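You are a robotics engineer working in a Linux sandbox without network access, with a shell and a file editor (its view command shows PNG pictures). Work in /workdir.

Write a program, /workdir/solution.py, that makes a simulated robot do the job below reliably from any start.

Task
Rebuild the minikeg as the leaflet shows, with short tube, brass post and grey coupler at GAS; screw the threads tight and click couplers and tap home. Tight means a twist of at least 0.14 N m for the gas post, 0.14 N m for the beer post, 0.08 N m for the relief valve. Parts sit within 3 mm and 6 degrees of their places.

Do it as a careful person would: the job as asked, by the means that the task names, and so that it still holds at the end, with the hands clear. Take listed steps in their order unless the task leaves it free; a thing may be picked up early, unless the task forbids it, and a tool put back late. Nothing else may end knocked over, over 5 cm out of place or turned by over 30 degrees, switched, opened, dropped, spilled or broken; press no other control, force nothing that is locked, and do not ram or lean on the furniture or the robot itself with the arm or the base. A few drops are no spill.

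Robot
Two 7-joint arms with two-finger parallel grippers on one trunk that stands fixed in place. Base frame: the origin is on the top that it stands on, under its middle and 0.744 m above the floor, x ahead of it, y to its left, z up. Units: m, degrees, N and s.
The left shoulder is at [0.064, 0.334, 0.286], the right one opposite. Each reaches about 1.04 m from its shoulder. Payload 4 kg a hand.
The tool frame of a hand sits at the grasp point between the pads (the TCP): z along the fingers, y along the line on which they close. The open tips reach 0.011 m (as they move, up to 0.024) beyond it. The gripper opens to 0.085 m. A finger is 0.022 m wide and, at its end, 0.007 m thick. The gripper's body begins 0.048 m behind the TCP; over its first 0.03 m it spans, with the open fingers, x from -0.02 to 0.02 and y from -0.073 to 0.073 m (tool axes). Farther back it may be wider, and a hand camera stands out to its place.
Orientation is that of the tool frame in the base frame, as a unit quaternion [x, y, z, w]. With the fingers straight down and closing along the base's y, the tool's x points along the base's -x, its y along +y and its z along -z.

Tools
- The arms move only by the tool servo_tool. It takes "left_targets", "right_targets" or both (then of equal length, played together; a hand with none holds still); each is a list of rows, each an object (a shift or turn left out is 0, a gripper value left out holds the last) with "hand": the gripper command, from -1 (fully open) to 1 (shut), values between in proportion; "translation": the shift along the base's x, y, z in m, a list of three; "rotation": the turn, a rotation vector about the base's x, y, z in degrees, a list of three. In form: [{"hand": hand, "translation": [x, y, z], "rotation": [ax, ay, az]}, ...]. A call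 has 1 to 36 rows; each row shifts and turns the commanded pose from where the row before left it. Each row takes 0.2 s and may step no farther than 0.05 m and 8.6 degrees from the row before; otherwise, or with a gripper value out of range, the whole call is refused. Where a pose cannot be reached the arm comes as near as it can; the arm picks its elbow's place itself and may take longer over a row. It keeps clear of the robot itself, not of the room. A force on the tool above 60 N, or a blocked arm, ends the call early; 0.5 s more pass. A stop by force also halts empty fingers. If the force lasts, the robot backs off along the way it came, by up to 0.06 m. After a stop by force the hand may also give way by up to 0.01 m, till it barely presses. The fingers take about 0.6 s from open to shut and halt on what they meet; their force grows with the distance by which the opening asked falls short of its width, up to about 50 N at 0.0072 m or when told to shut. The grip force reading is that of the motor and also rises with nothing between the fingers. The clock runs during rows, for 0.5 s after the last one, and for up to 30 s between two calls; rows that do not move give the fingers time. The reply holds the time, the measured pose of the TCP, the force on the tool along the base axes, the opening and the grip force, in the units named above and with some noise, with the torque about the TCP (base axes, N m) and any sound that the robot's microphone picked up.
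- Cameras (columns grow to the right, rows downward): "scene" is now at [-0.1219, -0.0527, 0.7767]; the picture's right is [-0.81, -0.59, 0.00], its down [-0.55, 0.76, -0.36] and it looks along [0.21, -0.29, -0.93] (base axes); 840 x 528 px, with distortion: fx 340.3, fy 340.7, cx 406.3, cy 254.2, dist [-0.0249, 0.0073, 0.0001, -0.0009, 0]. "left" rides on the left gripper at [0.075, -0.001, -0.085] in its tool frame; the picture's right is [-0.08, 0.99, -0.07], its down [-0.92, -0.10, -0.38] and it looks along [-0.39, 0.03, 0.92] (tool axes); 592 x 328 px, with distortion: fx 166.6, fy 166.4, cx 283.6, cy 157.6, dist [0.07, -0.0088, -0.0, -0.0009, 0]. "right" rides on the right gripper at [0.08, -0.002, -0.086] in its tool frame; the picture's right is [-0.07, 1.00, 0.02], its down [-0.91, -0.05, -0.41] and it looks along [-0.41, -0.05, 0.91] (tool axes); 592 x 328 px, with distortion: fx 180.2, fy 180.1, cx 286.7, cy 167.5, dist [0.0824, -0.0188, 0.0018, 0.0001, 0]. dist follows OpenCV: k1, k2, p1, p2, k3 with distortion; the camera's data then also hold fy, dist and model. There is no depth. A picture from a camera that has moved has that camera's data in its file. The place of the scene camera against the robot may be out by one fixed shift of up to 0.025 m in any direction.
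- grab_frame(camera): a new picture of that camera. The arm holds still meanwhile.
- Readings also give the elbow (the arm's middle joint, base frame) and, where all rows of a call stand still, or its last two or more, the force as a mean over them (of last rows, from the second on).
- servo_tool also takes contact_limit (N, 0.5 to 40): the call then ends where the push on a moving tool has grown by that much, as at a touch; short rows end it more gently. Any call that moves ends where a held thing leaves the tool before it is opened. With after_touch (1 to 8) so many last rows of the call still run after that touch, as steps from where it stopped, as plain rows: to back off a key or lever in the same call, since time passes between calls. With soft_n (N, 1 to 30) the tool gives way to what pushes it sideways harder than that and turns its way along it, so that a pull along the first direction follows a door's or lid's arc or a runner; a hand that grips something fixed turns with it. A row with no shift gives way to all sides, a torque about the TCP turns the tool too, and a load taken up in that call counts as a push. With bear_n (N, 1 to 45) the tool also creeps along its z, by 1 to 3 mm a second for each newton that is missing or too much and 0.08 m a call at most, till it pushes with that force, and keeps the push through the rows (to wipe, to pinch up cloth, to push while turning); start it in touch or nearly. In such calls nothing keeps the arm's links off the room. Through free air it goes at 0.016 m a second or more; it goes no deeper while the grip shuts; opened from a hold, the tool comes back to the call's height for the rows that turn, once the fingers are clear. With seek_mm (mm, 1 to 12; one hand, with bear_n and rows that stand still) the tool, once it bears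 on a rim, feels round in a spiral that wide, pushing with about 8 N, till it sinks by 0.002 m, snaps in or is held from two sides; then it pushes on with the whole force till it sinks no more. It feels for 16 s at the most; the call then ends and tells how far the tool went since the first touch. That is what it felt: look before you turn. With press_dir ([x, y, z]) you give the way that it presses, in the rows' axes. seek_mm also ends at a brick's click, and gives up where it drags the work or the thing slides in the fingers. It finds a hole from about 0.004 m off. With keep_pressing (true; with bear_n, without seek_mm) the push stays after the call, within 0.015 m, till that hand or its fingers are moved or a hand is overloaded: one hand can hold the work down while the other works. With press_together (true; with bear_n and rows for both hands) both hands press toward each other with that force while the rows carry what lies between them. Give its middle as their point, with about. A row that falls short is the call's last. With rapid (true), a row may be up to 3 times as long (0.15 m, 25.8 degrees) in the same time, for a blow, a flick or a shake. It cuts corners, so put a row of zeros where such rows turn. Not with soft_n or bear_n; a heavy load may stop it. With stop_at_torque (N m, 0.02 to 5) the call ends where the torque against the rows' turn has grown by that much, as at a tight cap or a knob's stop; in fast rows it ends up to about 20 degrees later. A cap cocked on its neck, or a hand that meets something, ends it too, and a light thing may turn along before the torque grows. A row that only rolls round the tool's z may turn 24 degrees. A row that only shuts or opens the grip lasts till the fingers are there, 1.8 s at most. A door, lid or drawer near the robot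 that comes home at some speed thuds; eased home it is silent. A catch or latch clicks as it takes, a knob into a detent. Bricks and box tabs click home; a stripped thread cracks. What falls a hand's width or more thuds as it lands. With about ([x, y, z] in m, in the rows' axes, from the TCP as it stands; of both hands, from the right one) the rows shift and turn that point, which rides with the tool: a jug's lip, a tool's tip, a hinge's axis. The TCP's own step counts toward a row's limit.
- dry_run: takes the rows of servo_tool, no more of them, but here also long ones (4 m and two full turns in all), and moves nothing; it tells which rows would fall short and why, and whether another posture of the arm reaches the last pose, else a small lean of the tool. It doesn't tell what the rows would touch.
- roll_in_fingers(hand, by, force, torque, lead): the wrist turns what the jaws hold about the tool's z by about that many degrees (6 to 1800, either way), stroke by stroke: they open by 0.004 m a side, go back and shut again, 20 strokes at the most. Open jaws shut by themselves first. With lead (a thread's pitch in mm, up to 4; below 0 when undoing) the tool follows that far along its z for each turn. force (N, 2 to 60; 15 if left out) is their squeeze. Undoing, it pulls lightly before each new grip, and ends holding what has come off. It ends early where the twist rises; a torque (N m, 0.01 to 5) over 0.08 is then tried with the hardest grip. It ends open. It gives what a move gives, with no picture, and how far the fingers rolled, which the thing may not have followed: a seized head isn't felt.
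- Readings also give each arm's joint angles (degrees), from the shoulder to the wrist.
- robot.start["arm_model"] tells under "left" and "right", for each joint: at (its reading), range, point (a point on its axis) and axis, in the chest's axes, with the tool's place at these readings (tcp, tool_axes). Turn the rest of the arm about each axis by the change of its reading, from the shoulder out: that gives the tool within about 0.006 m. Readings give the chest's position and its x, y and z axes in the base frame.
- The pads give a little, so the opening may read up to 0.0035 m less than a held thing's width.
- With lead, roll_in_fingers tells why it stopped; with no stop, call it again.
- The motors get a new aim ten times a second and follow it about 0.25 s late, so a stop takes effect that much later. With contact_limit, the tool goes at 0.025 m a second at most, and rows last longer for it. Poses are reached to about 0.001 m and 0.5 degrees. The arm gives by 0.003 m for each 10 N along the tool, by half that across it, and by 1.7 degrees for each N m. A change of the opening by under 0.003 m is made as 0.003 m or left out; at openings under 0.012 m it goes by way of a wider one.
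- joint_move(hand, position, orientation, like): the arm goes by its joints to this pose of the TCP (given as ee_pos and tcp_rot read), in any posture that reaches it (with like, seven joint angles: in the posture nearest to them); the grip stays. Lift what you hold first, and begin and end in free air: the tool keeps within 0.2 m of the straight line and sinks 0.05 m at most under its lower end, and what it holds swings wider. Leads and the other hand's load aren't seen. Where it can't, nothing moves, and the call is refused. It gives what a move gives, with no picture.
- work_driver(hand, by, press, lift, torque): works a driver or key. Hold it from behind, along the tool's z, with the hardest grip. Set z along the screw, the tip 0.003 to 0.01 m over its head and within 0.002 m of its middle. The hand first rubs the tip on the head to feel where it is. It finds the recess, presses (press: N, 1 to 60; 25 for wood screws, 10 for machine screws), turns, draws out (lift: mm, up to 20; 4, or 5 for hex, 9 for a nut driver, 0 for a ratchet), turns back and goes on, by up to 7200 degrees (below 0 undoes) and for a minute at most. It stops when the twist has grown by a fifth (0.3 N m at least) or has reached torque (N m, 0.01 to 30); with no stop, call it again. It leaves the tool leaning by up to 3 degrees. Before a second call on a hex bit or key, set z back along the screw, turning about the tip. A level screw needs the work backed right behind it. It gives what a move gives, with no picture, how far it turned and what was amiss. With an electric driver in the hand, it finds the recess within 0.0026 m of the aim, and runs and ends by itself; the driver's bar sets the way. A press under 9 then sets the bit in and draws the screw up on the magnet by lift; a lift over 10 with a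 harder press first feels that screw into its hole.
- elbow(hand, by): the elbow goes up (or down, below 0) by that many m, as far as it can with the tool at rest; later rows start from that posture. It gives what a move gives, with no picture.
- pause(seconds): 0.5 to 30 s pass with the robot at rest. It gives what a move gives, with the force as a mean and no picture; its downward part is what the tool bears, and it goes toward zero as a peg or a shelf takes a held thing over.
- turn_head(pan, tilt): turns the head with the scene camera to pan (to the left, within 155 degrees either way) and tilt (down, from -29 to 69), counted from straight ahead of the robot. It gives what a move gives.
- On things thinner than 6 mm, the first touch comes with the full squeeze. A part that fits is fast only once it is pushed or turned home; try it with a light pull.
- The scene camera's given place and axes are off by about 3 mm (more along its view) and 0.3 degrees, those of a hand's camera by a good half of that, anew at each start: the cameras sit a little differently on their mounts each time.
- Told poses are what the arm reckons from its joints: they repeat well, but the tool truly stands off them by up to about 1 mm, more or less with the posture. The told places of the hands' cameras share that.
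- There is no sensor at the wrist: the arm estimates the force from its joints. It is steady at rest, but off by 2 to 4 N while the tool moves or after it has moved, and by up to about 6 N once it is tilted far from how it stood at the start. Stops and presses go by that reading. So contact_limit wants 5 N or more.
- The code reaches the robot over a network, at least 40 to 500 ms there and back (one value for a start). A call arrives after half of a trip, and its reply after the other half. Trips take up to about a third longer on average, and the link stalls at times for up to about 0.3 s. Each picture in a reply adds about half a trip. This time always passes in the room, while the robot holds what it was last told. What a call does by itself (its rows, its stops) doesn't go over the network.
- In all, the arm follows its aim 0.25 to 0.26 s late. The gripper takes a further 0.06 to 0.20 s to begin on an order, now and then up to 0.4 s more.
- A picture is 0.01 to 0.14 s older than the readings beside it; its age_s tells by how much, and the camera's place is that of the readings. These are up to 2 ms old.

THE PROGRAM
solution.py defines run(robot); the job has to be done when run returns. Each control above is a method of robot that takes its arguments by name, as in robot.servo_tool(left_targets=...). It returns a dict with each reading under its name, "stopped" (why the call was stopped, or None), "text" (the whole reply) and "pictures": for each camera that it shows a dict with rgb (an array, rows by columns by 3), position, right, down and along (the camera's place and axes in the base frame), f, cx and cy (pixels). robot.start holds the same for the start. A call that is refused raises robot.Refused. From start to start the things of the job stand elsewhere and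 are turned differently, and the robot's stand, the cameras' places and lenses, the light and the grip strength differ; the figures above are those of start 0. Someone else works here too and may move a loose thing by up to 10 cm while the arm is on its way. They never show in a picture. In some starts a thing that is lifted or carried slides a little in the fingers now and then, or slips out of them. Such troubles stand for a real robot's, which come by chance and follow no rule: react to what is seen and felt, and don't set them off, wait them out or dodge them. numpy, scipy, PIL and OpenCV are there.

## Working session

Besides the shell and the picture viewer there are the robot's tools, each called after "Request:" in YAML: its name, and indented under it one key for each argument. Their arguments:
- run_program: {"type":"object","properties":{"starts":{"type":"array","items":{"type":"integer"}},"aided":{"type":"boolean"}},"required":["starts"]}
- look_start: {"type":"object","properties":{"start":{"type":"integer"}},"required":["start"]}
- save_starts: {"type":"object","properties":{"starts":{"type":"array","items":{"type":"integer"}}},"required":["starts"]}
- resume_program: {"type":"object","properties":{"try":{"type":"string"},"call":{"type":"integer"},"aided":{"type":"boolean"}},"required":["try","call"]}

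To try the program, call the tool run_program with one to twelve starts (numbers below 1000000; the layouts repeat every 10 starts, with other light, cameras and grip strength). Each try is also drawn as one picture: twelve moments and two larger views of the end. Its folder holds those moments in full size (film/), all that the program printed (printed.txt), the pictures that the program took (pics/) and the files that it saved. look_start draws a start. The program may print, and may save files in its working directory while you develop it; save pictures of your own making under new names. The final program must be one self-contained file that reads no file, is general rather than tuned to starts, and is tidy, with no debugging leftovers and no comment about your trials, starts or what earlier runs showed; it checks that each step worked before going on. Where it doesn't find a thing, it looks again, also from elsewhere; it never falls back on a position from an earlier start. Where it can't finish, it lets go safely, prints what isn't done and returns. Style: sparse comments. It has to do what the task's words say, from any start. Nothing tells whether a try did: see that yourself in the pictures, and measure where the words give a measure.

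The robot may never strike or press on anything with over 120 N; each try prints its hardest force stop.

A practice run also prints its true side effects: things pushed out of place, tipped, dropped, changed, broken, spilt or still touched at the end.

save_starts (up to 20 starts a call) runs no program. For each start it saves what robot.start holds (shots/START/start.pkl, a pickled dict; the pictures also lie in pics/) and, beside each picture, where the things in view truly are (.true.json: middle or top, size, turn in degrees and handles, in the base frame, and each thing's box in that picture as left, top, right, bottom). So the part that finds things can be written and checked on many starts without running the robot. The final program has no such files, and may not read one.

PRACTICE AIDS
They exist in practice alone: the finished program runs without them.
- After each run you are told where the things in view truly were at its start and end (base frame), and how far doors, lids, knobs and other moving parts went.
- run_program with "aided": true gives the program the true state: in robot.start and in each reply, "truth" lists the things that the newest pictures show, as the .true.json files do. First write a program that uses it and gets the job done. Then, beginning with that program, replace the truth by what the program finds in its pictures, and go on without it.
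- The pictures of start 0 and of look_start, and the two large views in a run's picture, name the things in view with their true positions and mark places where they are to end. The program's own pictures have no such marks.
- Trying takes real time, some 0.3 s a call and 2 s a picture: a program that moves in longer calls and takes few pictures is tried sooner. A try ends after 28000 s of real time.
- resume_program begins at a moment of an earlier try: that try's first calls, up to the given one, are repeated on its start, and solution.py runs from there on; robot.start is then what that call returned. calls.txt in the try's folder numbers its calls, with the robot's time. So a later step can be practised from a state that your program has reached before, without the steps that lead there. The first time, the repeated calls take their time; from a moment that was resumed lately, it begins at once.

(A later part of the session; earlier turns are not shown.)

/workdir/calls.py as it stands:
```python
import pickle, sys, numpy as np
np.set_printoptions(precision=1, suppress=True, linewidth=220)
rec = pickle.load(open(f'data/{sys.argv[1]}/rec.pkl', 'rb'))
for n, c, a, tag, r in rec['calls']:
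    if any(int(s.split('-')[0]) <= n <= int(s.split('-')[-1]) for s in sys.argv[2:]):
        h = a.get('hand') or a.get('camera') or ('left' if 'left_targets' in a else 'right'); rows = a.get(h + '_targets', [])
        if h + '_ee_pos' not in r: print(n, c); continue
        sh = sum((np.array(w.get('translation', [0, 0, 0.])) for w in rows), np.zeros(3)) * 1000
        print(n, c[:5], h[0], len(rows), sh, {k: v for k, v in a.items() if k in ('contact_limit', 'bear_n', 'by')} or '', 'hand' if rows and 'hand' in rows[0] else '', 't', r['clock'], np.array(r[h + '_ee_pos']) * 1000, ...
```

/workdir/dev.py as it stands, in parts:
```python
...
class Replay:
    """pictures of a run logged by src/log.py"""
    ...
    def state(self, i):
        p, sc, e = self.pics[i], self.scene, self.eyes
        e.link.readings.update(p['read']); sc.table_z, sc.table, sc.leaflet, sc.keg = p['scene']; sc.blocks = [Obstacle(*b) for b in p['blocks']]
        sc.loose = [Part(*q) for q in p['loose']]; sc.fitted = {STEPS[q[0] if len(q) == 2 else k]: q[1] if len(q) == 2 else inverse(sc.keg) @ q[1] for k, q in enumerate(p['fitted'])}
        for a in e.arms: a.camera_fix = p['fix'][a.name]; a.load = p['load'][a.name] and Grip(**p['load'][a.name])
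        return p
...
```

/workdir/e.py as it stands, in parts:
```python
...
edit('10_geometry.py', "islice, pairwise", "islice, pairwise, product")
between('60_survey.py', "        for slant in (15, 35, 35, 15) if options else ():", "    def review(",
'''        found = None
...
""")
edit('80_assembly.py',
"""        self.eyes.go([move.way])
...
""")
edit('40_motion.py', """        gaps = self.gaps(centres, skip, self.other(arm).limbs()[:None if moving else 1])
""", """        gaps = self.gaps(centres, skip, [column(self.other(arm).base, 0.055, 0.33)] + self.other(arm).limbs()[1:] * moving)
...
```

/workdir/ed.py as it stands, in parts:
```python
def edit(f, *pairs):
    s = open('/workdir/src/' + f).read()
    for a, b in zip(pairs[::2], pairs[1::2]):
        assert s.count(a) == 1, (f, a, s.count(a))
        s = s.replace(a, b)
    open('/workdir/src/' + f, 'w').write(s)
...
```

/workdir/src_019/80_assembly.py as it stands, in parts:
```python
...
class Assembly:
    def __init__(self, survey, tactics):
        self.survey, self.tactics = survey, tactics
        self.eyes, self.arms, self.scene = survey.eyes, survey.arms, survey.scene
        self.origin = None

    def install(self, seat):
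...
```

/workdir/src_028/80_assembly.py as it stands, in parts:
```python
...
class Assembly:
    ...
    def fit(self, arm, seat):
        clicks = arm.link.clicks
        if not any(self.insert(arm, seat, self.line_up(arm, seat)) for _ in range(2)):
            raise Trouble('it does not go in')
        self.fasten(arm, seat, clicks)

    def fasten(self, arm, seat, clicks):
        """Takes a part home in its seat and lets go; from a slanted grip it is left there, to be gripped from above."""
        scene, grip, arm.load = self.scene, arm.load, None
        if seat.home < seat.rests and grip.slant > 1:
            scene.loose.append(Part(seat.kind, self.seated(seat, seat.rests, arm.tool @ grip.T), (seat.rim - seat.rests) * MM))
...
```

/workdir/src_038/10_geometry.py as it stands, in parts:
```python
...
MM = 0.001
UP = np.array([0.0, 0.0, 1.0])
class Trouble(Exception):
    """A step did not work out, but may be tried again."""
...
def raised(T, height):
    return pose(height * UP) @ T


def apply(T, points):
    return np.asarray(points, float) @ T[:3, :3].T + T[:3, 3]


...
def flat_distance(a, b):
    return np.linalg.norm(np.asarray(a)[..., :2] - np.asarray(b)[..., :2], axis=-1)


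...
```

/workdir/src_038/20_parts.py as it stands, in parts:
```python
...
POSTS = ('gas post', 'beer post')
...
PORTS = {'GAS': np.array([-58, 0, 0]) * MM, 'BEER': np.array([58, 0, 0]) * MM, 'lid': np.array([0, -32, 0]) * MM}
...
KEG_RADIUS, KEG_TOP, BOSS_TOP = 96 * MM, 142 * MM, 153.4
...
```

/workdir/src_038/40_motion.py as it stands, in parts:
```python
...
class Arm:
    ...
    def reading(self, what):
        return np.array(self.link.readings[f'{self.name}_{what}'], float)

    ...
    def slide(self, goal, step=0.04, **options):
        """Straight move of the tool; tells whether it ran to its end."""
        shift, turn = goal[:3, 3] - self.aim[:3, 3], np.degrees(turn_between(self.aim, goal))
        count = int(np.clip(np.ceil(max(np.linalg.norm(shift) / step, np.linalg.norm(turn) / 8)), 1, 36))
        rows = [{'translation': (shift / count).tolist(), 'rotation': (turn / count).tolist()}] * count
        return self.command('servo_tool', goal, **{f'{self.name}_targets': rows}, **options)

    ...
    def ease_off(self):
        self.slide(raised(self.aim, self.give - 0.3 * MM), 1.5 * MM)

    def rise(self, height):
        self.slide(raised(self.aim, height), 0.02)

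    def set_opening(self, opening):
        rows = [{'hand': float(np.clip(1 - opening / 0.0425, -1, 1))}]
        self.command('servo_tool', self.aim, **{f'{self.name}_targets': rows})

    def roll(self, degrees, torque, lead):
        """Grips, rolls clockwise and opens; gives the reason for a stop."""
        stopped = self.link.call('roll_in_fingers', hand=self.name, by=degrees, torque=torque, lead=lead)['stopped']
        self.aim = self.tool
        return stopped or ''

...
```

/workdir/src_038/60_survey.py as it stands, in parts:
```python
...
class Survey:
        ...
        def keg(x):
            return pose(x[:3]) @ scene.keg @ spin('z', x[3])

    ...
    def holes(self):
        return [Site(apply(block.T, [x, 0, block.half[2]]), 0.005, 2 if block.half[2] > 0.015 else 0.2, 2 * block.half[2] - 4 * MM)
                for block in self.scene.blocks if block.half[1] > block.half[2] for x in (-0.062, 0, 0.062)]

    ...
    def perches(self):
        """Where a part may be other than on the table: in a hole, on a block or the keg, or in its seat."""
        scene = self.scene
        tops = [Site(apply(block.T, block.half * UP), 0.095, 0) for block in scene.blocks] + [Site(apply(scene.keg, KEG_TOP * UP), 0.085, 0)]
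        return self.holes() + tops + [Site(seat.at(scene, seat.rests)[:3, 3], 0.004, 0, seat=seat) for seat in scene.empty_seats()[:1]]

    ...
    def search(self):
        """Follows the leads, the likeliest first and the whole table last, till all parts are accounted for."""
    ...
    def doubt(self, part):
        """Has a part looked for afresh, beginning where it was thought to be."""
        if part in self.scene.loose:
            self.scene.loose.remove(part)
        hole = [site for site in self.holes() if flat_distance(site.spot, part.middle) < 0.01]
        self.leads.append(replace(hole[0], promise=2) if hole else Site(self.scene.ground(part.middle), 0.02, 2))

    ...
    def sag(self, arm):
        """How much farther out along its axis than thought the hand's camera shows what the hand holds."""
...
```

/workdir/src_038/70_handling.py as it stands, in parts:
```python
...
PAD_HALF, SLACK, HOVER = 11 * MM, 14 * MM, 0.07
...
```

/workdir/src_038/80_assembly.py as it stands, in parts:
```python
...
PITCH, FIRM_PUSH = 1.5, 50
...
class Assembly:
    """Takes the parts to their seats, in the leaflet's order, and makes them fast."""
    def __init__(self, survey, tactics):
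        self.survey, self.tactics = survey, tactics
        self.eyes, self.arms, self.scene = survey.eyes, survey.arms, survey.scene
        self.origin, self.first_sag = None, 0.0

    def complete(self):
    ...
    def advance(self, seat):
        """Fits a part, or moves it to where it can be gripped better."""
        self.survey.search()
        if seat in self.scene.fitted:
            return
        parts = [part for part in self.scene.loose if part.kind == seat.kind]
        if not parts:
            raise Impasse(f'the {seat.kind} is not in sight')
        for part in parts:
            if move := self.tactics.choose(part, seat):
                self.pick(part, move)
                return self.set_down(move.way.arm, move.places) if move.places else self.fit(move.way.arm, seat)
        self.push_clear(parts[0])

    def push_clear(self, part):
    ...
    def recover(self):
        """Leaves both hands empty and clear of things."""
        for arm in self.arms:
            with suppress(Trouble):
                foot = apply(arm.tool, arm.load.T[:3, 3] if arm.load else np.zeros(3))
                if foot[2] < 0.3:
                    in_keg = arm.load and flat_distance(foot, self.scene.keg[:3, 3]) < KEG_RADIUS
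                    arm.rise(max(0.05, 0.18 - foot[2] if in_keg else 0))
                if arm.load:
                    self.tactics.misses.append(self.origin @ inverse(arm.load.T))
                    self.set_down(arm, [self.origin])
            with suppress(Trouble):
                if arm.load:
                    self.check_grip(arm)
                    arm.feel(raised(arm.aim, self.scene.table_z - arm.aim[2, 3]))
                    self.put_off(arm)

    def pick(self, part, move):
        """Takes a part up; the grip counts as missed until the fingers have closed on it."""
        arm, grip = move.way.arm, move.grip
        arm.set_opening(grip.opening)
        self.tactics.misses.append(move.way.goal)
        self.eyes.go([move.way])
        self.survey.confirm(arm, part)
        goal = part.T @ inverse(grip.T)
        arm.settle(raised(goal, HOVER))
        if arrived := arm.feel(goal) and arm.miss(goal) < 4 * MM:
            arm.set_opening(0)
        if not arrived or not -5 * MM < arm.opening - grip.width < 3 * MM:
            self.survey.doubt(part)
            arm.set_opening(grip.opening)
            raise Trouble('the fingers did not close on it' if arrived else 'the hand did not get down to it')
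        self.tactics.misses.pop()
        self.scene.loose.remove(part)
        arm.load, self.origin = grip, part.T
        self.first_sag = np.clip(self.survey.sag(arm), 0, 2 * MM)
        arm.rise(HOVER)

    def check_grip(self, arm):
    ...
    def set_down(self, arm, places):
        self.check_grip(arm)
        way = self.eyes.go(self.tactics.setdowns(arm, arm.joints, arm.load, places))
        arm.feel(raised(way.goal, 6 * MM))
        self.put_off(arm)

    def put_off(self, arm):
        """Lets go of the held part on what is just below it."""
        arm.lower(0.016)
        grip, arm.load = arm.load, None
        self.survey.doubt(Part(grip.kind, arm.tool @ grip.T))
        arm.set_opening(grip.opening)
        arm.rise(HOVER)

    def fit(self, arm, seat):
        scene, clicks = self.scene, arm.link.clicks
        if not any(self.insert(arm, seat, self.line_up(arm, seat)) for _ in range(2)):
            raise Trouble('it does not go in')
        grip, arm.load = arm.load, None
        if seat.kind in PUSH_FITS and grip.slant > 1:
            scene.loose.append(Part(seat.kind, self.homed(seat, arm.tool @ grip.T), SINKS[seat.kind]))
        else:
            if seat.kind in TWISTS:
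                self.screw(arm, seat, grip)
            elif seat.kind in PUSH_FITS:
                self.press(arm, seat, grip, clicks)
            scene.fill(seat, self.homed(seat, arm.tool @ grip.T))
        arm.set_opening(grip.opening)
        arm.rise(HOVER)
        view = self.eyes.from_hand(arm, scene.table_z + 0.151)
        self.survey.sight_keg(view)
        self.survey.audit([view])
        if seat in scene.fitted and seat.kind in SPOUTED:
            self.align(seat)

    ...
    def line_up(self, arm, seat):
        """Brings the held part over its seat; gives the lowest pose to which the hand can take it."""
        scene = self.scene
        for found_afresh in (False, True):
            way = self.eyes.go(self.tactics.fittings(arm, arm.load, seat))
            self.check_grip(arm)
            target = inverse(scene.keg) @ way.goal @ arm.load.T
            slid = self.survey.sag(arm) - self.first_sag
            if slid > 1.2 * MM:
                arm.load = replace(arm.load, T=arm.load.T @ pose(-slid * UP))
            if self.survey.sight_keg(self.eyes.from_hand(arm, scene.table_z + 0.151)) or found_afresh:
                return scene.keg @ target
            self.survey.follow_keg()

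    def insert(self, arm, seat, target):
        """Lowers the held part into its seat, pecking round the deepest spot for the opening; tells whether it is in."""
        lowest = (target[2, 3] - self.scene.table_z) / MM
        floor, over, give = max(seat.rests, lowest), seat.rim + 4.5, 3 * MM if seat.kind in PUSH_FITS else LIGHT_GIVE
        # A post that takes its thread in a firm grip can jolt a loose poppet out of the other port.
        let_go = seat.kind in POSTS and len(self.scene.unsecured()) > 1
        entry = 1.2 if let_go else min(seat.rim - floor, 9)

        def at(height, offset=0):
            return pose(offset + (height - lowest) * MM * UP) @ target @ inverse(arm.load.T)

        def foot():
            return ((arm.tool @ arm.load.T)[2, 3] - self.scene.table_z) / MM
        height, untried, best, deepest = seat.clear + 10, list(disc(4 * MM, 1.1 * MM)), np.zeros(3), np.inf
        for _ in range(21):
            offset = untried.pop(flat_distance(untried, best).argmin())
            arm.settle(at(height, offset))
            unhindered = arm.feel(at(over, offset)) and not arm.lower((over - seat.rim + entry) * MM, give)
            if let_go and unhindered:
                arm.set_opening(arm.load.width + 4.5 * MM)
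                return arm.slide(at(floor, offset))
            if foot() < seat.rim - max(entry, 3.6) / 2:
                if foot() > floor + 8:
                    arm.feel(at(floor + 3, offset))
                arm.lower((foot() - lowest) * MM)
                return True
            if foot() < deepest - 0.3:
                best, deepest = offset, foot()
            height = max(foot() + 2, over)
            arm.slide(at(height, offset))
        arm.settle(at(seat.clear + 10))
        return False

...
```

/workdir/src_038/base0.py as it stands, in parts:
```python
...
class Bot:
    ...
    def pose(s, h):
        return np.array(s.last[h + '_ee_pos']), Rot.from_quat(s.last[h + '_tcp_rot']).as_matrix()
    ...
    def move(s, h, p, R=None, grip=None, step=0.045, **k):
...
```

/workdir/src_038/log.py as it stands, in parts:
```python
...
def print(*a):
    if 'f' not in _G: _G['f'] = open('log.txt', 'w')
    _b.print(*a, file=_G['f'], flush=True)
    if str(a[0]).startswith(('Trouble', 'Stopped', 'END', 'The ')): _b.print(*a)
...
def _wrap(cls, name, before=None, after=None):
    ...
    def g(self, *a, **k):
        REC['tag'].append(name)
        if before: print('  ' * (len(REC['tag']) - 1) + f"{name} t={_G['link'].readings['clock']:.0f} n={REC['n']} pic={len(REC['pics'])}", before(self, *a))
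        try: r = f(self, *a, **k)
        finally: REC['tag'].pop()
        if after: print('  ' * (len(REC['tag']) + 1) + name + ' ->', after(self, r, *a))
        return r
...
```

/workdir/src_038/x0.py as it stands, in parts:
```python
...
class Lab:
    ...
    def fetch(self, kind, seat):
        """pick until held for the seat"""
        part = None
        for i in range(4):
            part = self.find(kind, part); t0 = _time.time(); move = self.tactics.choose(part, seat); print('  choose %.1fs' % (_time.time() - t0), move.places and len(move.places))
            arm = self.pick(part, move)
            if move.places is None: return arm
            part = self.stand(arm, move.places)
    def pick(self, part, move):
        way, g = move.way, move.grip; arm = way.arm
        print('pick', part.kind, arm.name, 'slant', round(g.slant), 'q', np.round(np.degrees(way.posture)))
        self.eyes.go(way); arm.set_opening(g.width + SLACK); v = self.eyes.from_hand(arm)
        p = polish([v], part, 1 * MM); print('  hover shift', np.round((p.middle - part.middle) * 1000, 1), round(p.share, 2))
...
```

```bash
cd /workdir && python3 - <<'EOF'
from ed import *
edit('40_motion.py',
'''    def rise(self, height):
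''', '''    def comes_free(self):
        """Pulls lightly on what the hand holds; tells whether that follows, and else eases off again."""
        before = self.reading('ft_force')[2]
        self.slide(raised(self.aim, self.give + 4.5 * MM))
        if fast := self.give < -2 * MM and self.reading('ft_force')[2] < before - 4:
            self.ease_off()
        return not fast

    def rise(self, height):
''')
edit('60_survey.py',
'''        hole = [site for site in self.holes() if flat_distance(site.spot, part.middle) < 0.01]
''', '''        hole = [site for site in self.perches() if max(site.radius, flat_distance(site.spot, part.middle)) < 0.01]
''')
edit('80_assembly.py',
'''        self.origin, self.first_sag = None, 0.0
''', '''        self.origin = None
''',
'''                self.pick(part, move)
                return self.set_down(move.way.arm, move.places) if move.places else self.fit(move.way.arm, seat)
        self.push_clear(parts[0])
''', '''                arm = self.pick(part, move)
                if flat_distance(part.middle, seat.at(self.scene, 0)[:3, 3]) < 0.01 and not arm.comes_free():
                    return self.fasten(arm, seat, arm.link.clicks - 1)
                arm.rise(HOVER)
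                return self.set_down(arm, move.places) if move.places else self.fit(arm, seat)
        self.push_clear(parts[0])
''',
'''                if foot[2] < 0.3:
                    in_keg = arm.load and flat_distance(foot, self.scene.keg[:3, 3]) < KEG_RADIUS
                    arm.rise(max(0.05, 0.18 - foot[2] if in_keg else 0))
''', '''                in_keg = arm.load and flat_distance(foot, self.scene.keg[:3, 3]) < KEG_RADIUS
                if in_keg and not arm.comes_free():
                    self.put_off(arm)
                elif foot[2] < 0.3:
                    arm.rise(max(0.05, 0.18 - foot[2] if in_keg else 0))
''',
'''        """Takes a part up; the grip counts as missed until the fingers have closed on it."""
''', '''        """Grips a part and gives the arm; the grip counts as missed until the fingers have closed on it."""
''',
'''        self.first_sag = np.clip(self.survey.sag(arm), 0, 2 * MM)
        arm.rise(HOVER)
''', '''        return arm
''',
'''        scene, clicks = self.scene, arm.link.clicks
        if not any(self.insert(arm, seat, self.line_up(arm, seat)) for _ in range(2)):
            raise Trouble('it does not go in')
        grip, arm.load = arm.load, None
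''', '''        clicks = arm.link.clicks
        if not any(self.insert(arm, seat, self.line_up(arm, seat)) for _ in range(2)):
            raise Trouble('it does not go in')
        self.fasten(arm, seat, clicks)

    def fasten(self, arm, seat, clicks):
        """Makes the part fast that the hand holds in its seat, lets go, and checks the keg."""
        scene, grip, arm.load = self.scene, arm.load, None
''',
'''            slid = self.survey.sag(arm) - self.first_sag
            if slid > 1.2 * MM:
                arm.load = replace(arm.load, T=arm.load.T @ pose(-slid * UP))
''', '''            slid = max(self.survey.sag(arm) - MM, 0)
            arm.load = replace(arm.load, T=arm.load.T @ pose(-slid * UP))
''',
'''        entry = 1.2 if let_go else min(seat.rim - floor, 9)
''', '''        depth = np.clip(seat.rim - floor, 3.6, 9)
        entry, sunk = 1.2 if let_go else depth, seat.rim - depth / 2
''',
'''            if foot() < seat.rim - max(entry, 3.6) / 2:
''', '''            if foot() < sunk:
''',
'''            if foot() < deepest - 0.3:
                best, deepest = offset, foot()
            height = max(foot() + 2, over)
''', '''            sunk = max(sunk, min(foot(), seat.rim + 3) - 0.7 * depth)
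            if foot() < deepest - 0.3:
                best, deepest = offset, foot()
            elif deepest < sunk:
                untried, deepest = untried + [best], np.inf
            if not arm.comes_free():
                return True
            height = max(foot(), over)
''')
EOF
for s in 108 109 110 112; do echo == $s; grep -B7 "left the tool" data/038_start$s/log.txt | grep -E "pick t|left the|set_down|fit t" | cut -c1-130; done; for s in 108 109 110 112 114; do python3 - <<EOF
import re
L=open('data/038_start$s/log.txt').read().split('\n'); i=max(k for k,l in enumerate(L) if l.startswith('advance') and 'gas post' in l); j=min(k for k,l in enumerate(L) if k>i and l.startswith('advance'))
print($s,' ; '.join(l.strip()[:95] for l in L[i:j] if re.search('lower|twist|shows_seated|sight_keg|thud',l)))
EOF
done
```

```text
== 108
  pick t=921 n=419 pic=86 beer post right slant 50 open 44 q [ 23.  54.   0.  94. -42.  60. -32.]
      [428 servo_tool] stopped in row 4 (right hand): the held thing left the tool; the commanded pose is now the measured one
  pick t=1198 n=523 pic=104 gas coupler right slant 63 open 47 q [ -50.   39.    0.  137. -149.   27.   -4.]
      [534 servo_tool] stopped in row 4 (right hand): the held thing left the tool; the commanded pose is now the measured one
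  pick t=1331 n=616 pic=121 beer coupler left slant 54 open 43 q [36. 60.  0. 77. -1. 82. -1.]
  set_down t=1352 n=628 pic=123 
      [629 joint_move] stopped (left hand): the held thing left the tool; the commanded pose is now the measured one
== 109
  pick t=1426 n=601 pic=111 beer coupler right slant 54 open 43 q [-61.  50.   0. 110. -52.  50. -25.]
      [611 servo_tool] stopped in row 4 (right hand): the held thing left the tool; the commanded pose is now the measured one
== 110
  pick t=1174 n=512 pic=101 beer post right slant 60 open 44 q [-68.  40.   0. 136. -70.  31.  -6.]
      [521 servo_tool] stopped in row 4 (right hand): the held thing left the tool; the commanded pose is now the measured one
  pick t=1241 n=556 pic=113 beer post right slant 60 open 44 q [-61.  40.   0. 139. -81.  30.  -2.]
      [566 servo_tool] stopped in row 4 (right hand): the held thing left the tool; the commanded pose is now the measured one
  pick t=1325 n=606 pic=125 beer post right slant 0 open 33 q [-37.  32.   0. 135.   0.  13. -23.]
  fit t=1339 n=615 pic=127 
      [616 joint_move] stopped (right hand): the held thing left the tool; the commanded pose is now the measured one
  pick t=1770 n=825 pic=162 beer coupler right slant 54 open 43 q [-91.  47.   0. 138. -66.  38.   7.]
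  set_down t=1786 n=834 pic=164 
      [836 joint_move] stopped (right hand): the held thing left the tool; the commanded pose is now the measured one
== 112
  pick t=1215 n=472 pic=95 beer post left slant 0 open 40 q [ 60.  39.   0. 112.   0.  28.  -3.]
      [480 servo_tool] stopped in row 4 (left hand): the held thing left the tool; the commanded pose is now the measured one
  pick t=1350 n=526 pic=111 beer post left slant 0 open 40 q [ 60.  39.   0. 113.   0.  28.  59.]
      [534 servo_tool] stopped in row 4 (left hand): the held thing left the tool; the commanded pose is now the measured one
108 sight_keg True [0.1 0.4 0. ] [ 0.   0.  -0.1] 0.56 535 ; lower False foot [-57.8  -0.2 152.3] F [-0.6  0.1  0.5] n 391 ; [416 roll_in_fingers] fingers rolled: 87.0 | stopped: the twist at the wrist rose to the torque ; sight_keg True [-0.4  0.1 -0. ] [ 0.   0.  -0.1] 0.63 646 ; shows_seated -> poppet BEER True
109 sight_keg True [1.  0.5 0. ] [0.  0.  0.2] 0.61 513 ; lower False foot [-58.2  -0.3 152.6] F [-0.6 -1.2  1.5] n 395 ; [420 roll_in_fingers] fingers rolled: 87.0 | stopped: the twist at the wrist rose to the torque ; sight_keg True [ 0.2 -0.2  0. ] [ 0.   0.  -0.1] 0.60 640 ; shows_seated -> poppet BEER True
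110 sight_keg True [-0.  -0.4 -0. ] [ 0.   0.  -0.1] 0.60 579 ; lower False foot [-57.6   0.  152.3] F [-0.7 -0.2  0.9] n 462 ; [487 roll_in_fingers] fingers rolled: 87.0 | stopped: the twist at the wrist rose to the torque ; sight_keg True [-0.5 -0.2 -0. ] [0. 0. 0.] 0.62 612 ; shows_seated -> poppet BEER True
112 sight_keg True [ 0.2 -0.1 -0. ] [ 0.   0.  -0.1] 0.57 523 ; lower False foot [-57.8  -0.1 152.2] F [-0.2 -1.5  0.9] n 415 ; [440 roll_in_fingers] fingers rolled: 87.0 | stopped: the twist at the wrist rose to the torque ; sight_keg True [ 0.1 -0.3 -0. ] [ 0.  0. -0.] 0.68 467 ; shows_seated -> poppet BEER False ; sight_keg True [-0.1  0.3 -0. ] [0.  0.  0.1] 0.54 418 ; shows_seated -> poppet BEER True
114 sight_keg True [-0.3 -0.1  0. ] [0.  0.  0.3] 0.56 436 ; lower False foot [-57.8   0.1 151.9] F [0.1 1.2 0.5] n 370 ; [395 roll_in_fingers] fingers rolled: 87.0 | stopped: the twist at the wrist rose to the torque ; sight_keg True [-0.1 -0.3  0. ] [ 0.  0. -0.] 0.68 599 ; shows_seated -> poppet BEER True
```

```bash
cd /workdir && cat > src/fault.py <<'EOF'


_F = set()
_lu = Assembly.line_up
def _line_up(s, arm, seat):
    r = _lu(s, arm, seat)
    if e := {'relief valve': 2.6, 'gas post': 3.8}.get(seat.kind):
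        arm.load = replace(arm.load, T=arm.load.T @ pose(e * MM * UP)); print('FAULT height', e)
    return r
Assembly.line_up = _line_up
_sc = Assembly.screw
def _screw(s, arm, seat, grip):
    if seat.kind != 'gas post' and seat not in _F:
        _F.add(seat); start = arm.aim
        for _ in range(2): arm.roll(60, 0.12, PITCH); arm.slide(start)
        arm.set_opening(0); arm.load = grip
        raise Trouble('FAULT on its thread')
    return _sc(s, arm, seat, grip)
Assembly.screw = _screw
_pr = Assembly.press
def _press(s, arm, seat, grip, clicks):
    _pr(s, arm, seat, grip, clicks)
    if seat.kind == 'beer coupler' and seat not in _F:
        _F.add(seat); arm.set_opening(0); arm.load = grip
        raise Trouble('FAULT clicked')
Assembly.press = _press
_gr = grips
def grips(part, slack):
    found = _gr(part, slack)
    return [g for g in found if g.cost >= 4] if part.kind in POSTS and part.T[2, 2] > 0.8 and slack == SLACK else found
_wrap(Arm, 'comes_free', None, lambda m, r: f"{r} give {m.give * 1000:.1f} F {m.reading('ft_force')}")
EOF
./mk.sh src/log.py src/fault.py
```

```text
2542 solution.py
```

Request:
run_program:
  starts: [41,45,47,43]
  aided: true

```text
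start 41: the program ran to its end; ended at 3891 s after 1594 calls; force stops 0; side effects: none; picture: runs/039_start41/film.png
truly, at the start (base frame, m): party minikeg middle [0.305, -0.256, 0.07], turned -64.0 degrees; short dip tube middle [0.271, -0.548, 0.014], turned 42.0 degrees; poppet middle [0.346, -0.613, 0.013], turned -1.0 degrees; long dip tube middle [0.187, 0.004, 0.06], turned 29.0 degrees; poppet middle [0.224, 0.054, 0.046], turned -93.0 degrees; gas post middle [0.317, -0.086, 0.005], turned -164.0 degrees; gas coupler middle [0.229, -0.516, 0.005], turned -96.0 degrees; beer post middle [0.333, -0.511, 0.005], turned 151.0 degrees; beer coupler middle [0.409, -0.007, 0.008], turned -40.0 degrees; keg tap middle [0.277, 0.092, 0.054], turned 54.0 degrees
truly, at the end (base frame, m): party minikeg middle [0.301, -0.257, 0.07], turned -65.0 degrees; gas post middle [0.276, -0.204, 0.159], turned -2.0 degrees; gas coupler middle [0.229, -0.516, 0.005], turned -96.0 degrees; beer post middle [0.326, -0.309, 0.164], turned 130.0 degrees; beer coupler middle [0.409, -0.007, 0.008], turned -40.0 degrees; relief valve middle [0.272, -0.27, 0.152], turned -133.0 degrees; keg tap middle [0.276, 0.092, 0.054], turned 54.0 degrees; low oak block middle [0.123, -0.575, 0.002], turned 122.0 degrees
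Trouble with the relief valve: the fingers did not close on it
Trouble with the relief valve: FAULT on its thread
Trouble with the beer post: FAULT on its thread
The poppet is missing from the BEER port
Trouble with the poppet: no way to pick it up
Trouble with the poppet: no way to pick it up
Trouble with the poppet: no way to pick it up
Trouble with the poppet: no way to pick it up
Trouble with the poppet: no way to pick it up
Trouble with the poppet: no way to pick it up
Trouble with the poppet: no way to pick it up
Stopped: the poppet could not be fitted. Not fitted: poppet (BEER), beer post (BEER), gas coupler (GAS), beer coupler (BEER), tap (BEER)
END t=3891 calls 1594 pics 313 cpu 514 rss 470

start 45: the program ran to its end; ended at 3493 s after 1456 calls; force stops 0; side effects: none; picture: runs/039_start45/film.png
truly, at the start (base frame, m): party minikeg middle [0.219, -0.206, 0.076], turned 87.0 degrees; short dip tube middle [0.299, -0.376, 0.02], turned 5.0 degrees; poppet middle [0.181, -0.62, 0.018], turned -155.0 degrees; long dip tube middle [0.171, 0.007, 0.065], turned 41.0 degrees; poppet middle [0.198, 0.063, 0.051], turned 38.0 degrees; gas post middle [0.364, 0.074, 0.011], turned 61.0 degrees; gas coupler middle [0.364, -0.454, 0.011], turned -118.0 degrees; beer post middle [0.385, -0.076, 0.011], turned 95.0 degrees; beer coupler middle [0.397, -0.319, 0.014], turned -111.0 degrees; relief valve middle [0.243, -0.364, 0.008], turned 58.0 degrees; keg tap middle [0.242, 0.111, 0.059], turned 65.0 degrees
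truly, at the end (base frame, m): party minikeg middle [0.224, -0.203, 0.076], turned 86.0 degrees; gas post middle [0.22, -0.261, 0.165], turned -15.0 degrees; gas coupler middle [0.364, -0.454, 0.011], turned -118.0 degrees; beer post middle [0.229, -0.146, 0.17], turned -110.0 degrees; beer coupler middle [0.397, -0.319, 0.014], turned -111.0 degrees; relief valve middle [0.256, -0.206, 0.158], turned 24.0 degrees; keg tap middle [0.242, 0.111, 0.059], turned 65.0 degrees; low oak block middle [0.096, -0.485, 0.008], turned 41.0 degrees
Trouble with the relief valve: FAULT on its thread
Trouble with the beer post: FAULT on its thread
The poppet is missing from the BEER port
Trouble with the poppet: no way to pick it up
Trouble with the poppet: no way to pick it up
Trouble with the poppet: no way to pick it up
Trouble with the poppet: no way to pick it up
Trouble with the poppet: no way to pick it up
Trouble with the poppet: no way to pick it up
Trouble with the poppet: no way to pick it up
Stopped: the poppet could not be fitted. Not fitted: poppet (BEER), beer post (BEER), gas coupler (GAS), beer coupler (BEER), tap (BEER)
END t=3493 calls 1456 pics 277 cpu 319 rss 483

start 47: the program ran to its end; ended at 1932 s after 885 calls; force stops 0; side effects: none; picture: runs/039_start47/film.png
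truly, at the start (base frame, m): party minikeg middle [0.265, -0.3, 0.074], turned -143.0 degrees; short dip tube middle [0.264, -0.664, 0.019], turned 165.0 degrees; poppet middle [0.385, -0.557, 0.017], turned -100.0 degrees; long dip tube middle [0.194, -0.083, 0.064], turned 100.0 degrees; poppet middle [0.181, -0.023, 0.05], turned 79.0 degrees; gas post middle [0.353, 0.056, 0.01], turned -160.0 degrees; gas coupler middle [0.361, -0.617, 0.009], turned -18.0 degrees; beer post middle [0.317, -0.069, 0.01], turned 177.0 degrees; beer coupler middle [0.427, -0.536, 0.012], turned 69.0 degrees; relief valve middle [0.111, -0.475, 0.007], turned 23.0 degrees; keg tap middle [0.187, 0.042, 0.058], turned 102.0 degrees; low oak block middle [0.198, -0.56, 0.007], turned 61.0 degrees; leaflet middle [-0.079, -0.623, 0.129], turned 85.0 degrees
truly, at the end (base frame, m): party minikeg middle [0.26, -0.299, 0.074], turned -145.0 degrees; gas post middle [0.307, -0.265, 0.164], turned -35.0 degrees; gas coupler middle [0.313, -0.273, 0.191], turned -143.0 degrees; beer post middle [0.212, -0.332, 0.164], turned -19.0 degrees; beer coupler middle [0.212, -0.332, 0.191], turned -31.0 degrees; relief valve middle [0.241, -0.273, 0.156], turned -180.0 degrees; keg tap middle [0.201, -0.316, 0.233], turned -145.0 degrees; low oak block middle [0.198, -0.56, 0.007], turned 61.0 degrees; leaflet middle [-0.079, -0.623, 0.129], turned 85.0 degrees
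Trouble with the relief valve: FAULT on its thread
Trouble with the beer post: FAULT on its thread
Trouble with the beer coupler: FAULT clicked
END t=1932 calls 885 pics 137 cpu 166 rss 472

start 43: the program ran to its end; ended at 3472 s after 1851 calls; force stops 0; side effects: none; picture: runs/039_start43/film.png
truly, at the start (base frame, m): party minikeg middle [0.22, -0.076, 0.077], turned -103.0 degrees; short dip tube middle [0.138, 0.267, 0.021], turned -143.0 degrees; poppet middle [0.162, 0.225, 0.005], turned 93.0 degrees; long dip tube middle [0.221, -0.327, 0.067], turned -170.0 degrees; poppet middle [0.251, -0.381, 0.053], turned 23.0 degrees; gas post middle [0.034, 0.098, 0.012], turned -1.0 degrees; gas coupler middle [0.012, 0.212, 0.012], turned -31.0 degrees; beer post middle [0.007, -0.158, 0.012], turned -6.0 degrees; beer coupler middle [0.133, -0.262, 0.015], turned -6.0 degrees; relief valve middle [0.189, 0.086, 0.009], turned -126.0 degrees; keg tap middle [0.263, -0.445, 0.061], turned -61.0 degrees; leaflet middle [0.487, 0.192, 0.132], turned -90.0 degrees; high oak block middle [0.251, -0.381, 0.019], turned -61.0 degrees
truly, at the end (base frame, m): party minikeg middle [0.218, -0.07, 0.077], turned -104.0 degrees; gas post middle [0.232, -0.014, 0.166], turned -128.0 degrees; gas coupler middle [0.012, 0.212, 0.012], turned -31.0 degrees; beer post middle [0.204, -0.127, 0.172], turned -89.0 degrees; beer coupler middle [0.133, -0.262, 0.015], turned -6.0 degrees; relief valve middle [0.187, -0.063, 0.159], turned -145.0 degrees; keg tap middle [0.263, -0.445, 0.061], turned -61.0 degrees; high oak block middle [0.251, -0.381, 0.019], turned -61.0 degrees
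Trouble with the relief valve: FAULT on its thread
The poppet is missing from the BEER port
Trouble with the gas post: the hand does not get to its place
The poppet is missing from the BEER port
Trouble with the beer post: it has slipped out of the hand
Trouble with the beer post: FAULT on its thread
The poppet is missing from the BEER port
Trouble with the poppet: no way to pick it up
Trouble with the poppet: no way to pick it up
Trouble with the poppet: no way to pick it up
Trouble with the poppet: no way to pick it up
Trouble with the poppet: no way to pick it up
Trouble with the poppet: no way to pick it up
Trouble with the poppet: no way to pick it up
Stopped: the poppet could not be fitted. Not fitted: poppet (BEER), beer post (BEER), gas coupler (GAS), beer coupler (BEER), tap (BEER)
END t=3472 calls 1851 pics 351 cpu 485 rss 512
```

```bash
cd /workdir; cp -r runs/039_start* data/; for s in 41 45 47 43; do echo == $s; grep -E "FAULT|  lower|comes_free -> False|twist|thud|missing from|Trouble with the [gbr]|touch ->" data/039_start$s/log.txt | sed -E 's/ +/ /g; s/fingers rolled.*sum/sum/; s/ F \[.*//' | cut -c1-90 | head -$([ $s = 43 ] && echo 75 || echo 32) | tr '\n' ';'; echo; done
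```

```text
== 41
 touch -> 145.6 seen 145.0;Trouble with the relief valve: the fingers did not close on it;FAULT height 2.6; lower True foot [ -0.2 -32.3 152.5]; lower True foot [ 0.4 -32.4 152.4]; lower True foot [ -0.4 -33.9 152.6]; lower True foot [ 0.3 -30.7 155.7]; lower True foot [ -0.3 -31.5 155.2]; lower True foot [ -1.4 -31.5 155.4]; lower True foot [ -0.3 -34.9 152.6]; lower True foot [ -0.3 -34.9 152.6];Trouble with the relief valve: FAULT on its thread; comes_free -> False give 0.3; comes_free -> False give 0.3; [346 roll_in_fingers] sum 1301.0 q7 110 open 29.7 at [ 272.4 -270.2 173.3]; lower False foot [-58.4 0.1 144.6]; lower False foot [-58.3 0. 120.5]; lower False foot [ 58.5 0.1 144.7]; lower False foot [58.6 0.4 38. ]; lower False foot [-57.7 -0.1 148.8]; lower False foot [-57.7 -0.3 148.8]; lower False foot [ 58.2 -0.3 149.3]; lower True foot [ 58.1 -0.5 149.4];FAULT height 3.8; lower False foot [-58.2 -0.5 152.3]; [552 roll_in_fingers] sum 1408.0 q7 -63 open 39.2 at [ 275.8 -204.1 171. ]; lower False foot [ 58.2 -0. 149. ]; lower True foot [ 58.2 -0. 149. ];Trouble with the beer post: FAULT on its thread; comes_free -> False give 0.3; touch -> 188.0 seen 181.9;The poppet is missing from the BEER port;
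== 45
 touch -> 151.3 seen 150.8;FAULT height 2.6; lower True foot [ 0.2 -31.9 152.3]; lower True foot [ -0.6 -32.5 152.5]; lower True foot [ 0.1 -33.1 152.4]; lower True foot [ 0.2 -33.6 152.3]; lower True foot [ 1. -34.1 152.8]; lower True foot [ -1.1 -31.2 155.5]; lower True foot [ 0.6 -34. 153.3]; lower True foot [ -0.3 -33.7 153.8]; lower True foot [ 0.7 -31.3 155.3]; lower True foot [ 1.1 -34.8 153.5]; comes_free -> False give -0.6;Trouble with the relief valve: FAULT on its thread; comes_free -> False give -0.3; comes_free -> False give -0.5; [375 roll_in_fingers] sum 1288.0 q7 -61 open 29.6 at [ 256.1 -206.3 179.5]; lower False foot [-57.7 -0.4 144.7]; lower False foot [-58. -0.1 120.5]; lower False foot [ 57.1 -0.4 144.7]; lower False foot [56.7 -0.7 37. ]; lower False foot [-57.9 0.4 149. ]; lower False foot [-57.8 -0. 148.4]; lower False foot [ 58.5 0.4 149.2]; lower False foot [ 58.5 0.4 149.2];FAULT height 3.8; lower False foot [-58.2 -0.1 153. ]; [548 roll_in_fingers] sum 1407.0 q7 -61 open 39.2 at [ 220.2 -262.6 177.5]; lower False foot [ 57.9 0.6 149.4]; lower True foot [ 57.9 0.6 149.4];Trouble with the beer post: FAULT on its thread; comes_free -> False give -0.5;
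== 47
 touch -> 150.3 seen 150.2;FAULT height 2.6; lower False foot [ 0.6 -31.5 150.7]; lower True foot [ 0.6 -31.5 150.7];Trouble with the relief valve: FAULT on its thread; comes_free -> False give 0.3; comes_free -> False give 0.3; [357 roll_in_fingers] sum 1287.0 q7 -16 open 29.2 at [ 243.6 -272.7 177.8]; lower False foot [-57.8 0. 144.8]; lower False foot [-58. 0. 121.6]; lower False foot [ 57.9 -0.4 144.7]; lower False foot [58.5 0.1 38. ]; lower False foot [-57.9 0.1 148.5]; lower False foot [-57.9 0.1 148.5]; lower False foot [ 58.3 0.4 148.6]; lower False foot [ 58.3 0.4 148.6];FAULT height 3.8; lower False foot [-57.8 0.5 152.2]; [533 roll_in_fingers] sum 1407.0 q7 -19 open 39.2 at [ 309. -263. 176.4]; lower False foot [ 58.3 -0. 148.5]; lower True foot [ 58.3 -0. 148.5];Trouble with the beer post: FAULT on its thread; comes_free -> False give 0.2; comes_free -> False give 0.0; [684 roll_in_fingers] sum 1287.0 q7 -44 open 39.2 at [ 212.6 -331.8 180.9]; lower False foot [-57.7 0.5 182.4]; lower True foot [-57.9 0.7 174.5]; lower False foot [ 58. -0.1 181.8]; lower False foot [ 57.8 0.4 173.9];Trouble with the beer coupler: FAULT clicked; comes_free -> False give 0.2; comes_free -> False give -0.1;
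== 43
 touch -> 153.5 seen 152.6;FAULT height 2.6; lower True foot [ 0.1 -31.9 152.7]; lower True foot [ 0.3 -32.5 152.8]; lower True foot [ 0.5 -32.9 152.8]; lower True foot [ -0.7 -31.9 154. ]; lower True foot [ -0.7 -32.3 154. ]; lower True foot [ 1.2 -32.7 156. ]; lower True foot [ -0.7 -33. 154. ]; lower True foot [ 1.3 -30.6 156.6]; lower True foot [ -0.7 -33.1 153.8]; lower True foot [ -0.7 -33.1 153.8];Trouble with the relief valve: FAULT on its thread; comes_free -> False give 0.3; comes_free -> False give 0.3; [570 roll_in_fingers] sum 1288.0 q7 -49 open 29.3 at [183.6 -65. 181. ]; lower False foot [-58.1 -0.2 144.1]; lower False foot [-57.9 0. 118. ]; lower False foot [ 57.4 0.4 144.6]; lower False foot [57.5 0.7 37.5]; lower False foot [-58.2 -0.2 148.9]; lower False foot [-58.1 -0.1 148.9]; lower False foot [ 58. -0.3 149.4]; lower False foot [ 58. -0.3 149.4]; [689 servo_tool] heard: thud; touch -> -inf seen 189.8;The poppet is missing from the BEER port; touch -> -inf seen 189.8; lower False foot [ 58. -0.3 149.7]; lower False foot [ 58. -0.3 149.7];FAULT height 3.8; lower True foot [-58.2 0.5 153.7]; lower True foot [-57.6 0.6 153.8]; [869 servo_tool] heard: thud; lower True foot [-58.4 -0.1 153.8]; lower True foot [-58.5 0.6 153.8]; lower True foot [-59.3 -0.1 153.9]; lower True foot [-57.4 -0.7 154.6]; lower True foot [-57.4 0.3 154.1]; lower True foot [-59.9 -0.9 155. ]; lower True foot [-59.9 0.5 155. ]; lower True foot [-56.5 0.4 160. ]; lower True foot [-58.9 2. 159.9]; lower True foot [-61. -0.3 154.7];Trouble with the gas post: the hand does not get to its place; touch -> -inf seen 189.8;The poppet is missing from the BEER port; touch -> -inf seen 189.8; lower False foot [ 58.4 -0. 149.4]; lower True foot [ 58.5 -0.1 149.3];FAULT height 3.8; lower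 True foot [-57.7 0.2 154.8]; lower True foot [-57.1 0.4 155.1]; lower True foot [-57.4 -0.1 155.1]; lower True foot [-58. 0.6 154.6]; lower True foot [-58.5 0. 155. ]; lower True foot [-57.1 -0.3 159.7]; lower True foot [-57.7 0.8 158.7]; lower True foot [-58.5 -0.5 159.1]; lower True foot [-58.8 0.7 158.5]; lower True foot [-55.6 0.4 160. ]; lower True foot [-57.6 -2. 160. ]; lower True foot [-58.9 2.4 159.8]; lower True foot [-61. -0.1 159.8]; lower True foot [-55.9 -0.1 159.8]; lower True foot [-56.4 1.7 159.5]; lower True foot [-56.6 -1.6 159.5]; lower True foot [-57.8 2.2 159.5]; lower True foot [-60.8 0.6 160.9];FAULT height 3.8; lower False foot [-57.8 -0. 153.2]; [1225 roll_in_fingers] sum 1408.0 q7 -46 open 39.2 at [232.4 -13.2 180.7]; [1299 joint_move] heard: thud | stopped (left hand): the held thing left the tool; the co;Trouble with the beer post: it has slipped out of the hand; lower False foot [ 57.9 0.1 149.8];
```

```bash
cd /workdir && python3 calls.py 039_start43 678-690 | cut -c1-190; grep -n -B22 "\[689 servo" data/039_start43/log.txt | cut -c1-170 | grep -E "pick|confirm ->|load truth|sag|lower|fit"; cat > t67.py <<'EOF'
from dev import *
R=Replay('data/039_start43'); I=[i for i,p in enumerate(R.pics) if 670<p['n']<700]; print([(i,R.pics[i]['n'],R.pics[i]['tag']) for i in I])
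ims=[cv2.imread(R.files[i]) for i in I if R.pics[i]['n'] in range(677,692)][-2:]
cv2.imwrite('v/a.png',np.hstack(ims))
for i in I:
    print(R.pics[i]['n'],[(t['centre'],t['tilt']) for t in R.pics[i]['truth'] if t['name']=='poppet'])
p=R.state(I[0]); print(apply(R.scene.keg,PORTS['BEER']))
EOF
python3 t67.py
```

```text
678 grab_frame
679 grab_frame
680 servo r 2 [  2.4  -4.2 -20. ]   t 1374.7 [ 214.3 -146.6  185. ] F [ 0.1 -4.6  1.3] Tq [ 27.  -7. -27.] w 11.7  
681 servo r 1 [ 0.   0.  -5.5] {'contact_limit': 10}  t 1375.5 [ 214.4 -146.5  179.6] F [-0.6 -6.2  0.7] Tq [ 22.  -2. -39.] w 11.7  
682 servo r 1 [ 0.  0. -2.]   t 1376.2 [ 214.6 -146.6  178.1] F [ 0.2 -4.6  1.3] Tq [ 13. -17. -10.] w 11.7  
683 servo r 1 [ 0.  0. -2.]   t 1376.9 [ 214.3 -146.6  175.4] F [ 0.3 -3.7  2.3] Tq [ 12. -20.   1.] w 11.7  
684 servo r 1 [ 0.  0. -2.]   t 1377.7 [ 214.5 -146.6  173.2] F [-0.1 -2.8  3.1] Tq [ -8. -28. -12.] w 11.7  
685 servo r 1 [ 0.  0. -2.]   t 1378.4 [ 214.1 -146.4  171.7] F [ 0.1 -3.7  4.1] Tq [-10. -26. -22.] w 11.7  
686 servo r 1 [ 0.  0. -2.]   t 1379.2 [ 214.3 -146.2  169.7] F [-0.3 -2.7  2. ] Tq [  3. -14. -15.] w 11.7  
687 servo r 1 [ 0.  0. -1.]   t 1379.9 [ 214.1 -146.4  168.5] F [ 0.  -3.4  2.2] Tq [  3. -18. -18.] w 11.7  
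688 servo r 1 [0. 0. 0.]  hand t 1381.0 [ 214.1 -146.4  168.4] F [-0.2 -3.6  2.2] Tq [  4. -17. -20.] w 26.4  
689 servo r 4 [ 0.  0. 70.]   t 1382.4 [ 214.3 -146.4  238.8] F [-0.6 -3.1  0. ] Tq [ 50.   3. -36.] w 26.4 thud 
690 grab_frame
159-  fit t=1324 n=644 pic=113 
160-      load truth poppet pic 114 open 6.4 true-mine [0.9 0.8 0. ] tilt 0/0
161-      sag -> -0.1
162-      load truth poppet pic 115 open 6.4 true-mine [1.2 1.7 0.1] tilt 0/0
164-        lower False foot [-58.2  -0.2 148.9] F [-1.8 -0.2 -0.9] n 656
165-        lower False foot [-58.1  -0.1 148.9] F [-1.9 -0.3 -0.8] n 657
169-    fit -> true-mine [ 0.6 -0.9 -0.3] tilt 0/0
171-  pick t=1338 n=660 pic=116 poppet right slant 90 open 26 q [ 79.  52.   0.  80.   0.  48. 104.]
173-      confirm -> moved [ 0.1 -0.3  0. ] true-mine [-1.1 -0.8 -2.3] tilt 90/90
174-  fit t=1365 n=673 pic=117 
175-      load truth poppet pic 118 open 11.7 true-mine [ 0.1 -0.8  2.2] tilt 0/0
176-      sag -> -0.0
177-      load truth poppet pic 119 open 11.7 true-mine [ 0.1 -0.8  2.2] tilt 0/0
179-        lower False foot [ 58.   -0.3 149.4] F [ 0.  -3.4  2.2] n 687
180-        lower False foot [ 58.   -0.3 149.4] F [ 0.  -3.4  2.2] n 687
[(117, 678, 'advance/fit/sag'), (118, 679, 'advance/fit'), (119, 690, 'advance/fit'), (120, 695, 'advance/fit/audit'), (121, 697, 'advance/fit/audit')]
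678 [([0.197, -0.128, 0.207], 0), ([0.23, -0.018, 0.169], 0)]
679 [([0.197, -0.128, 0.207], 0), ([0.23, -0.018, 0.169], 0)]
690 [([0.433, -0.11, 0.005], 90), ([0.23, -0.018, 0.169], 0)]
695 [([0.433, -0.11, 0.005], 90), ([0.23, -0.018, 0.169], 0)]
697 [([0.433, -0.11, 0.005], 90), ([0.23, -0.018, 0.169], 0)]
[ 0.2  -0.13  0.  ]
```

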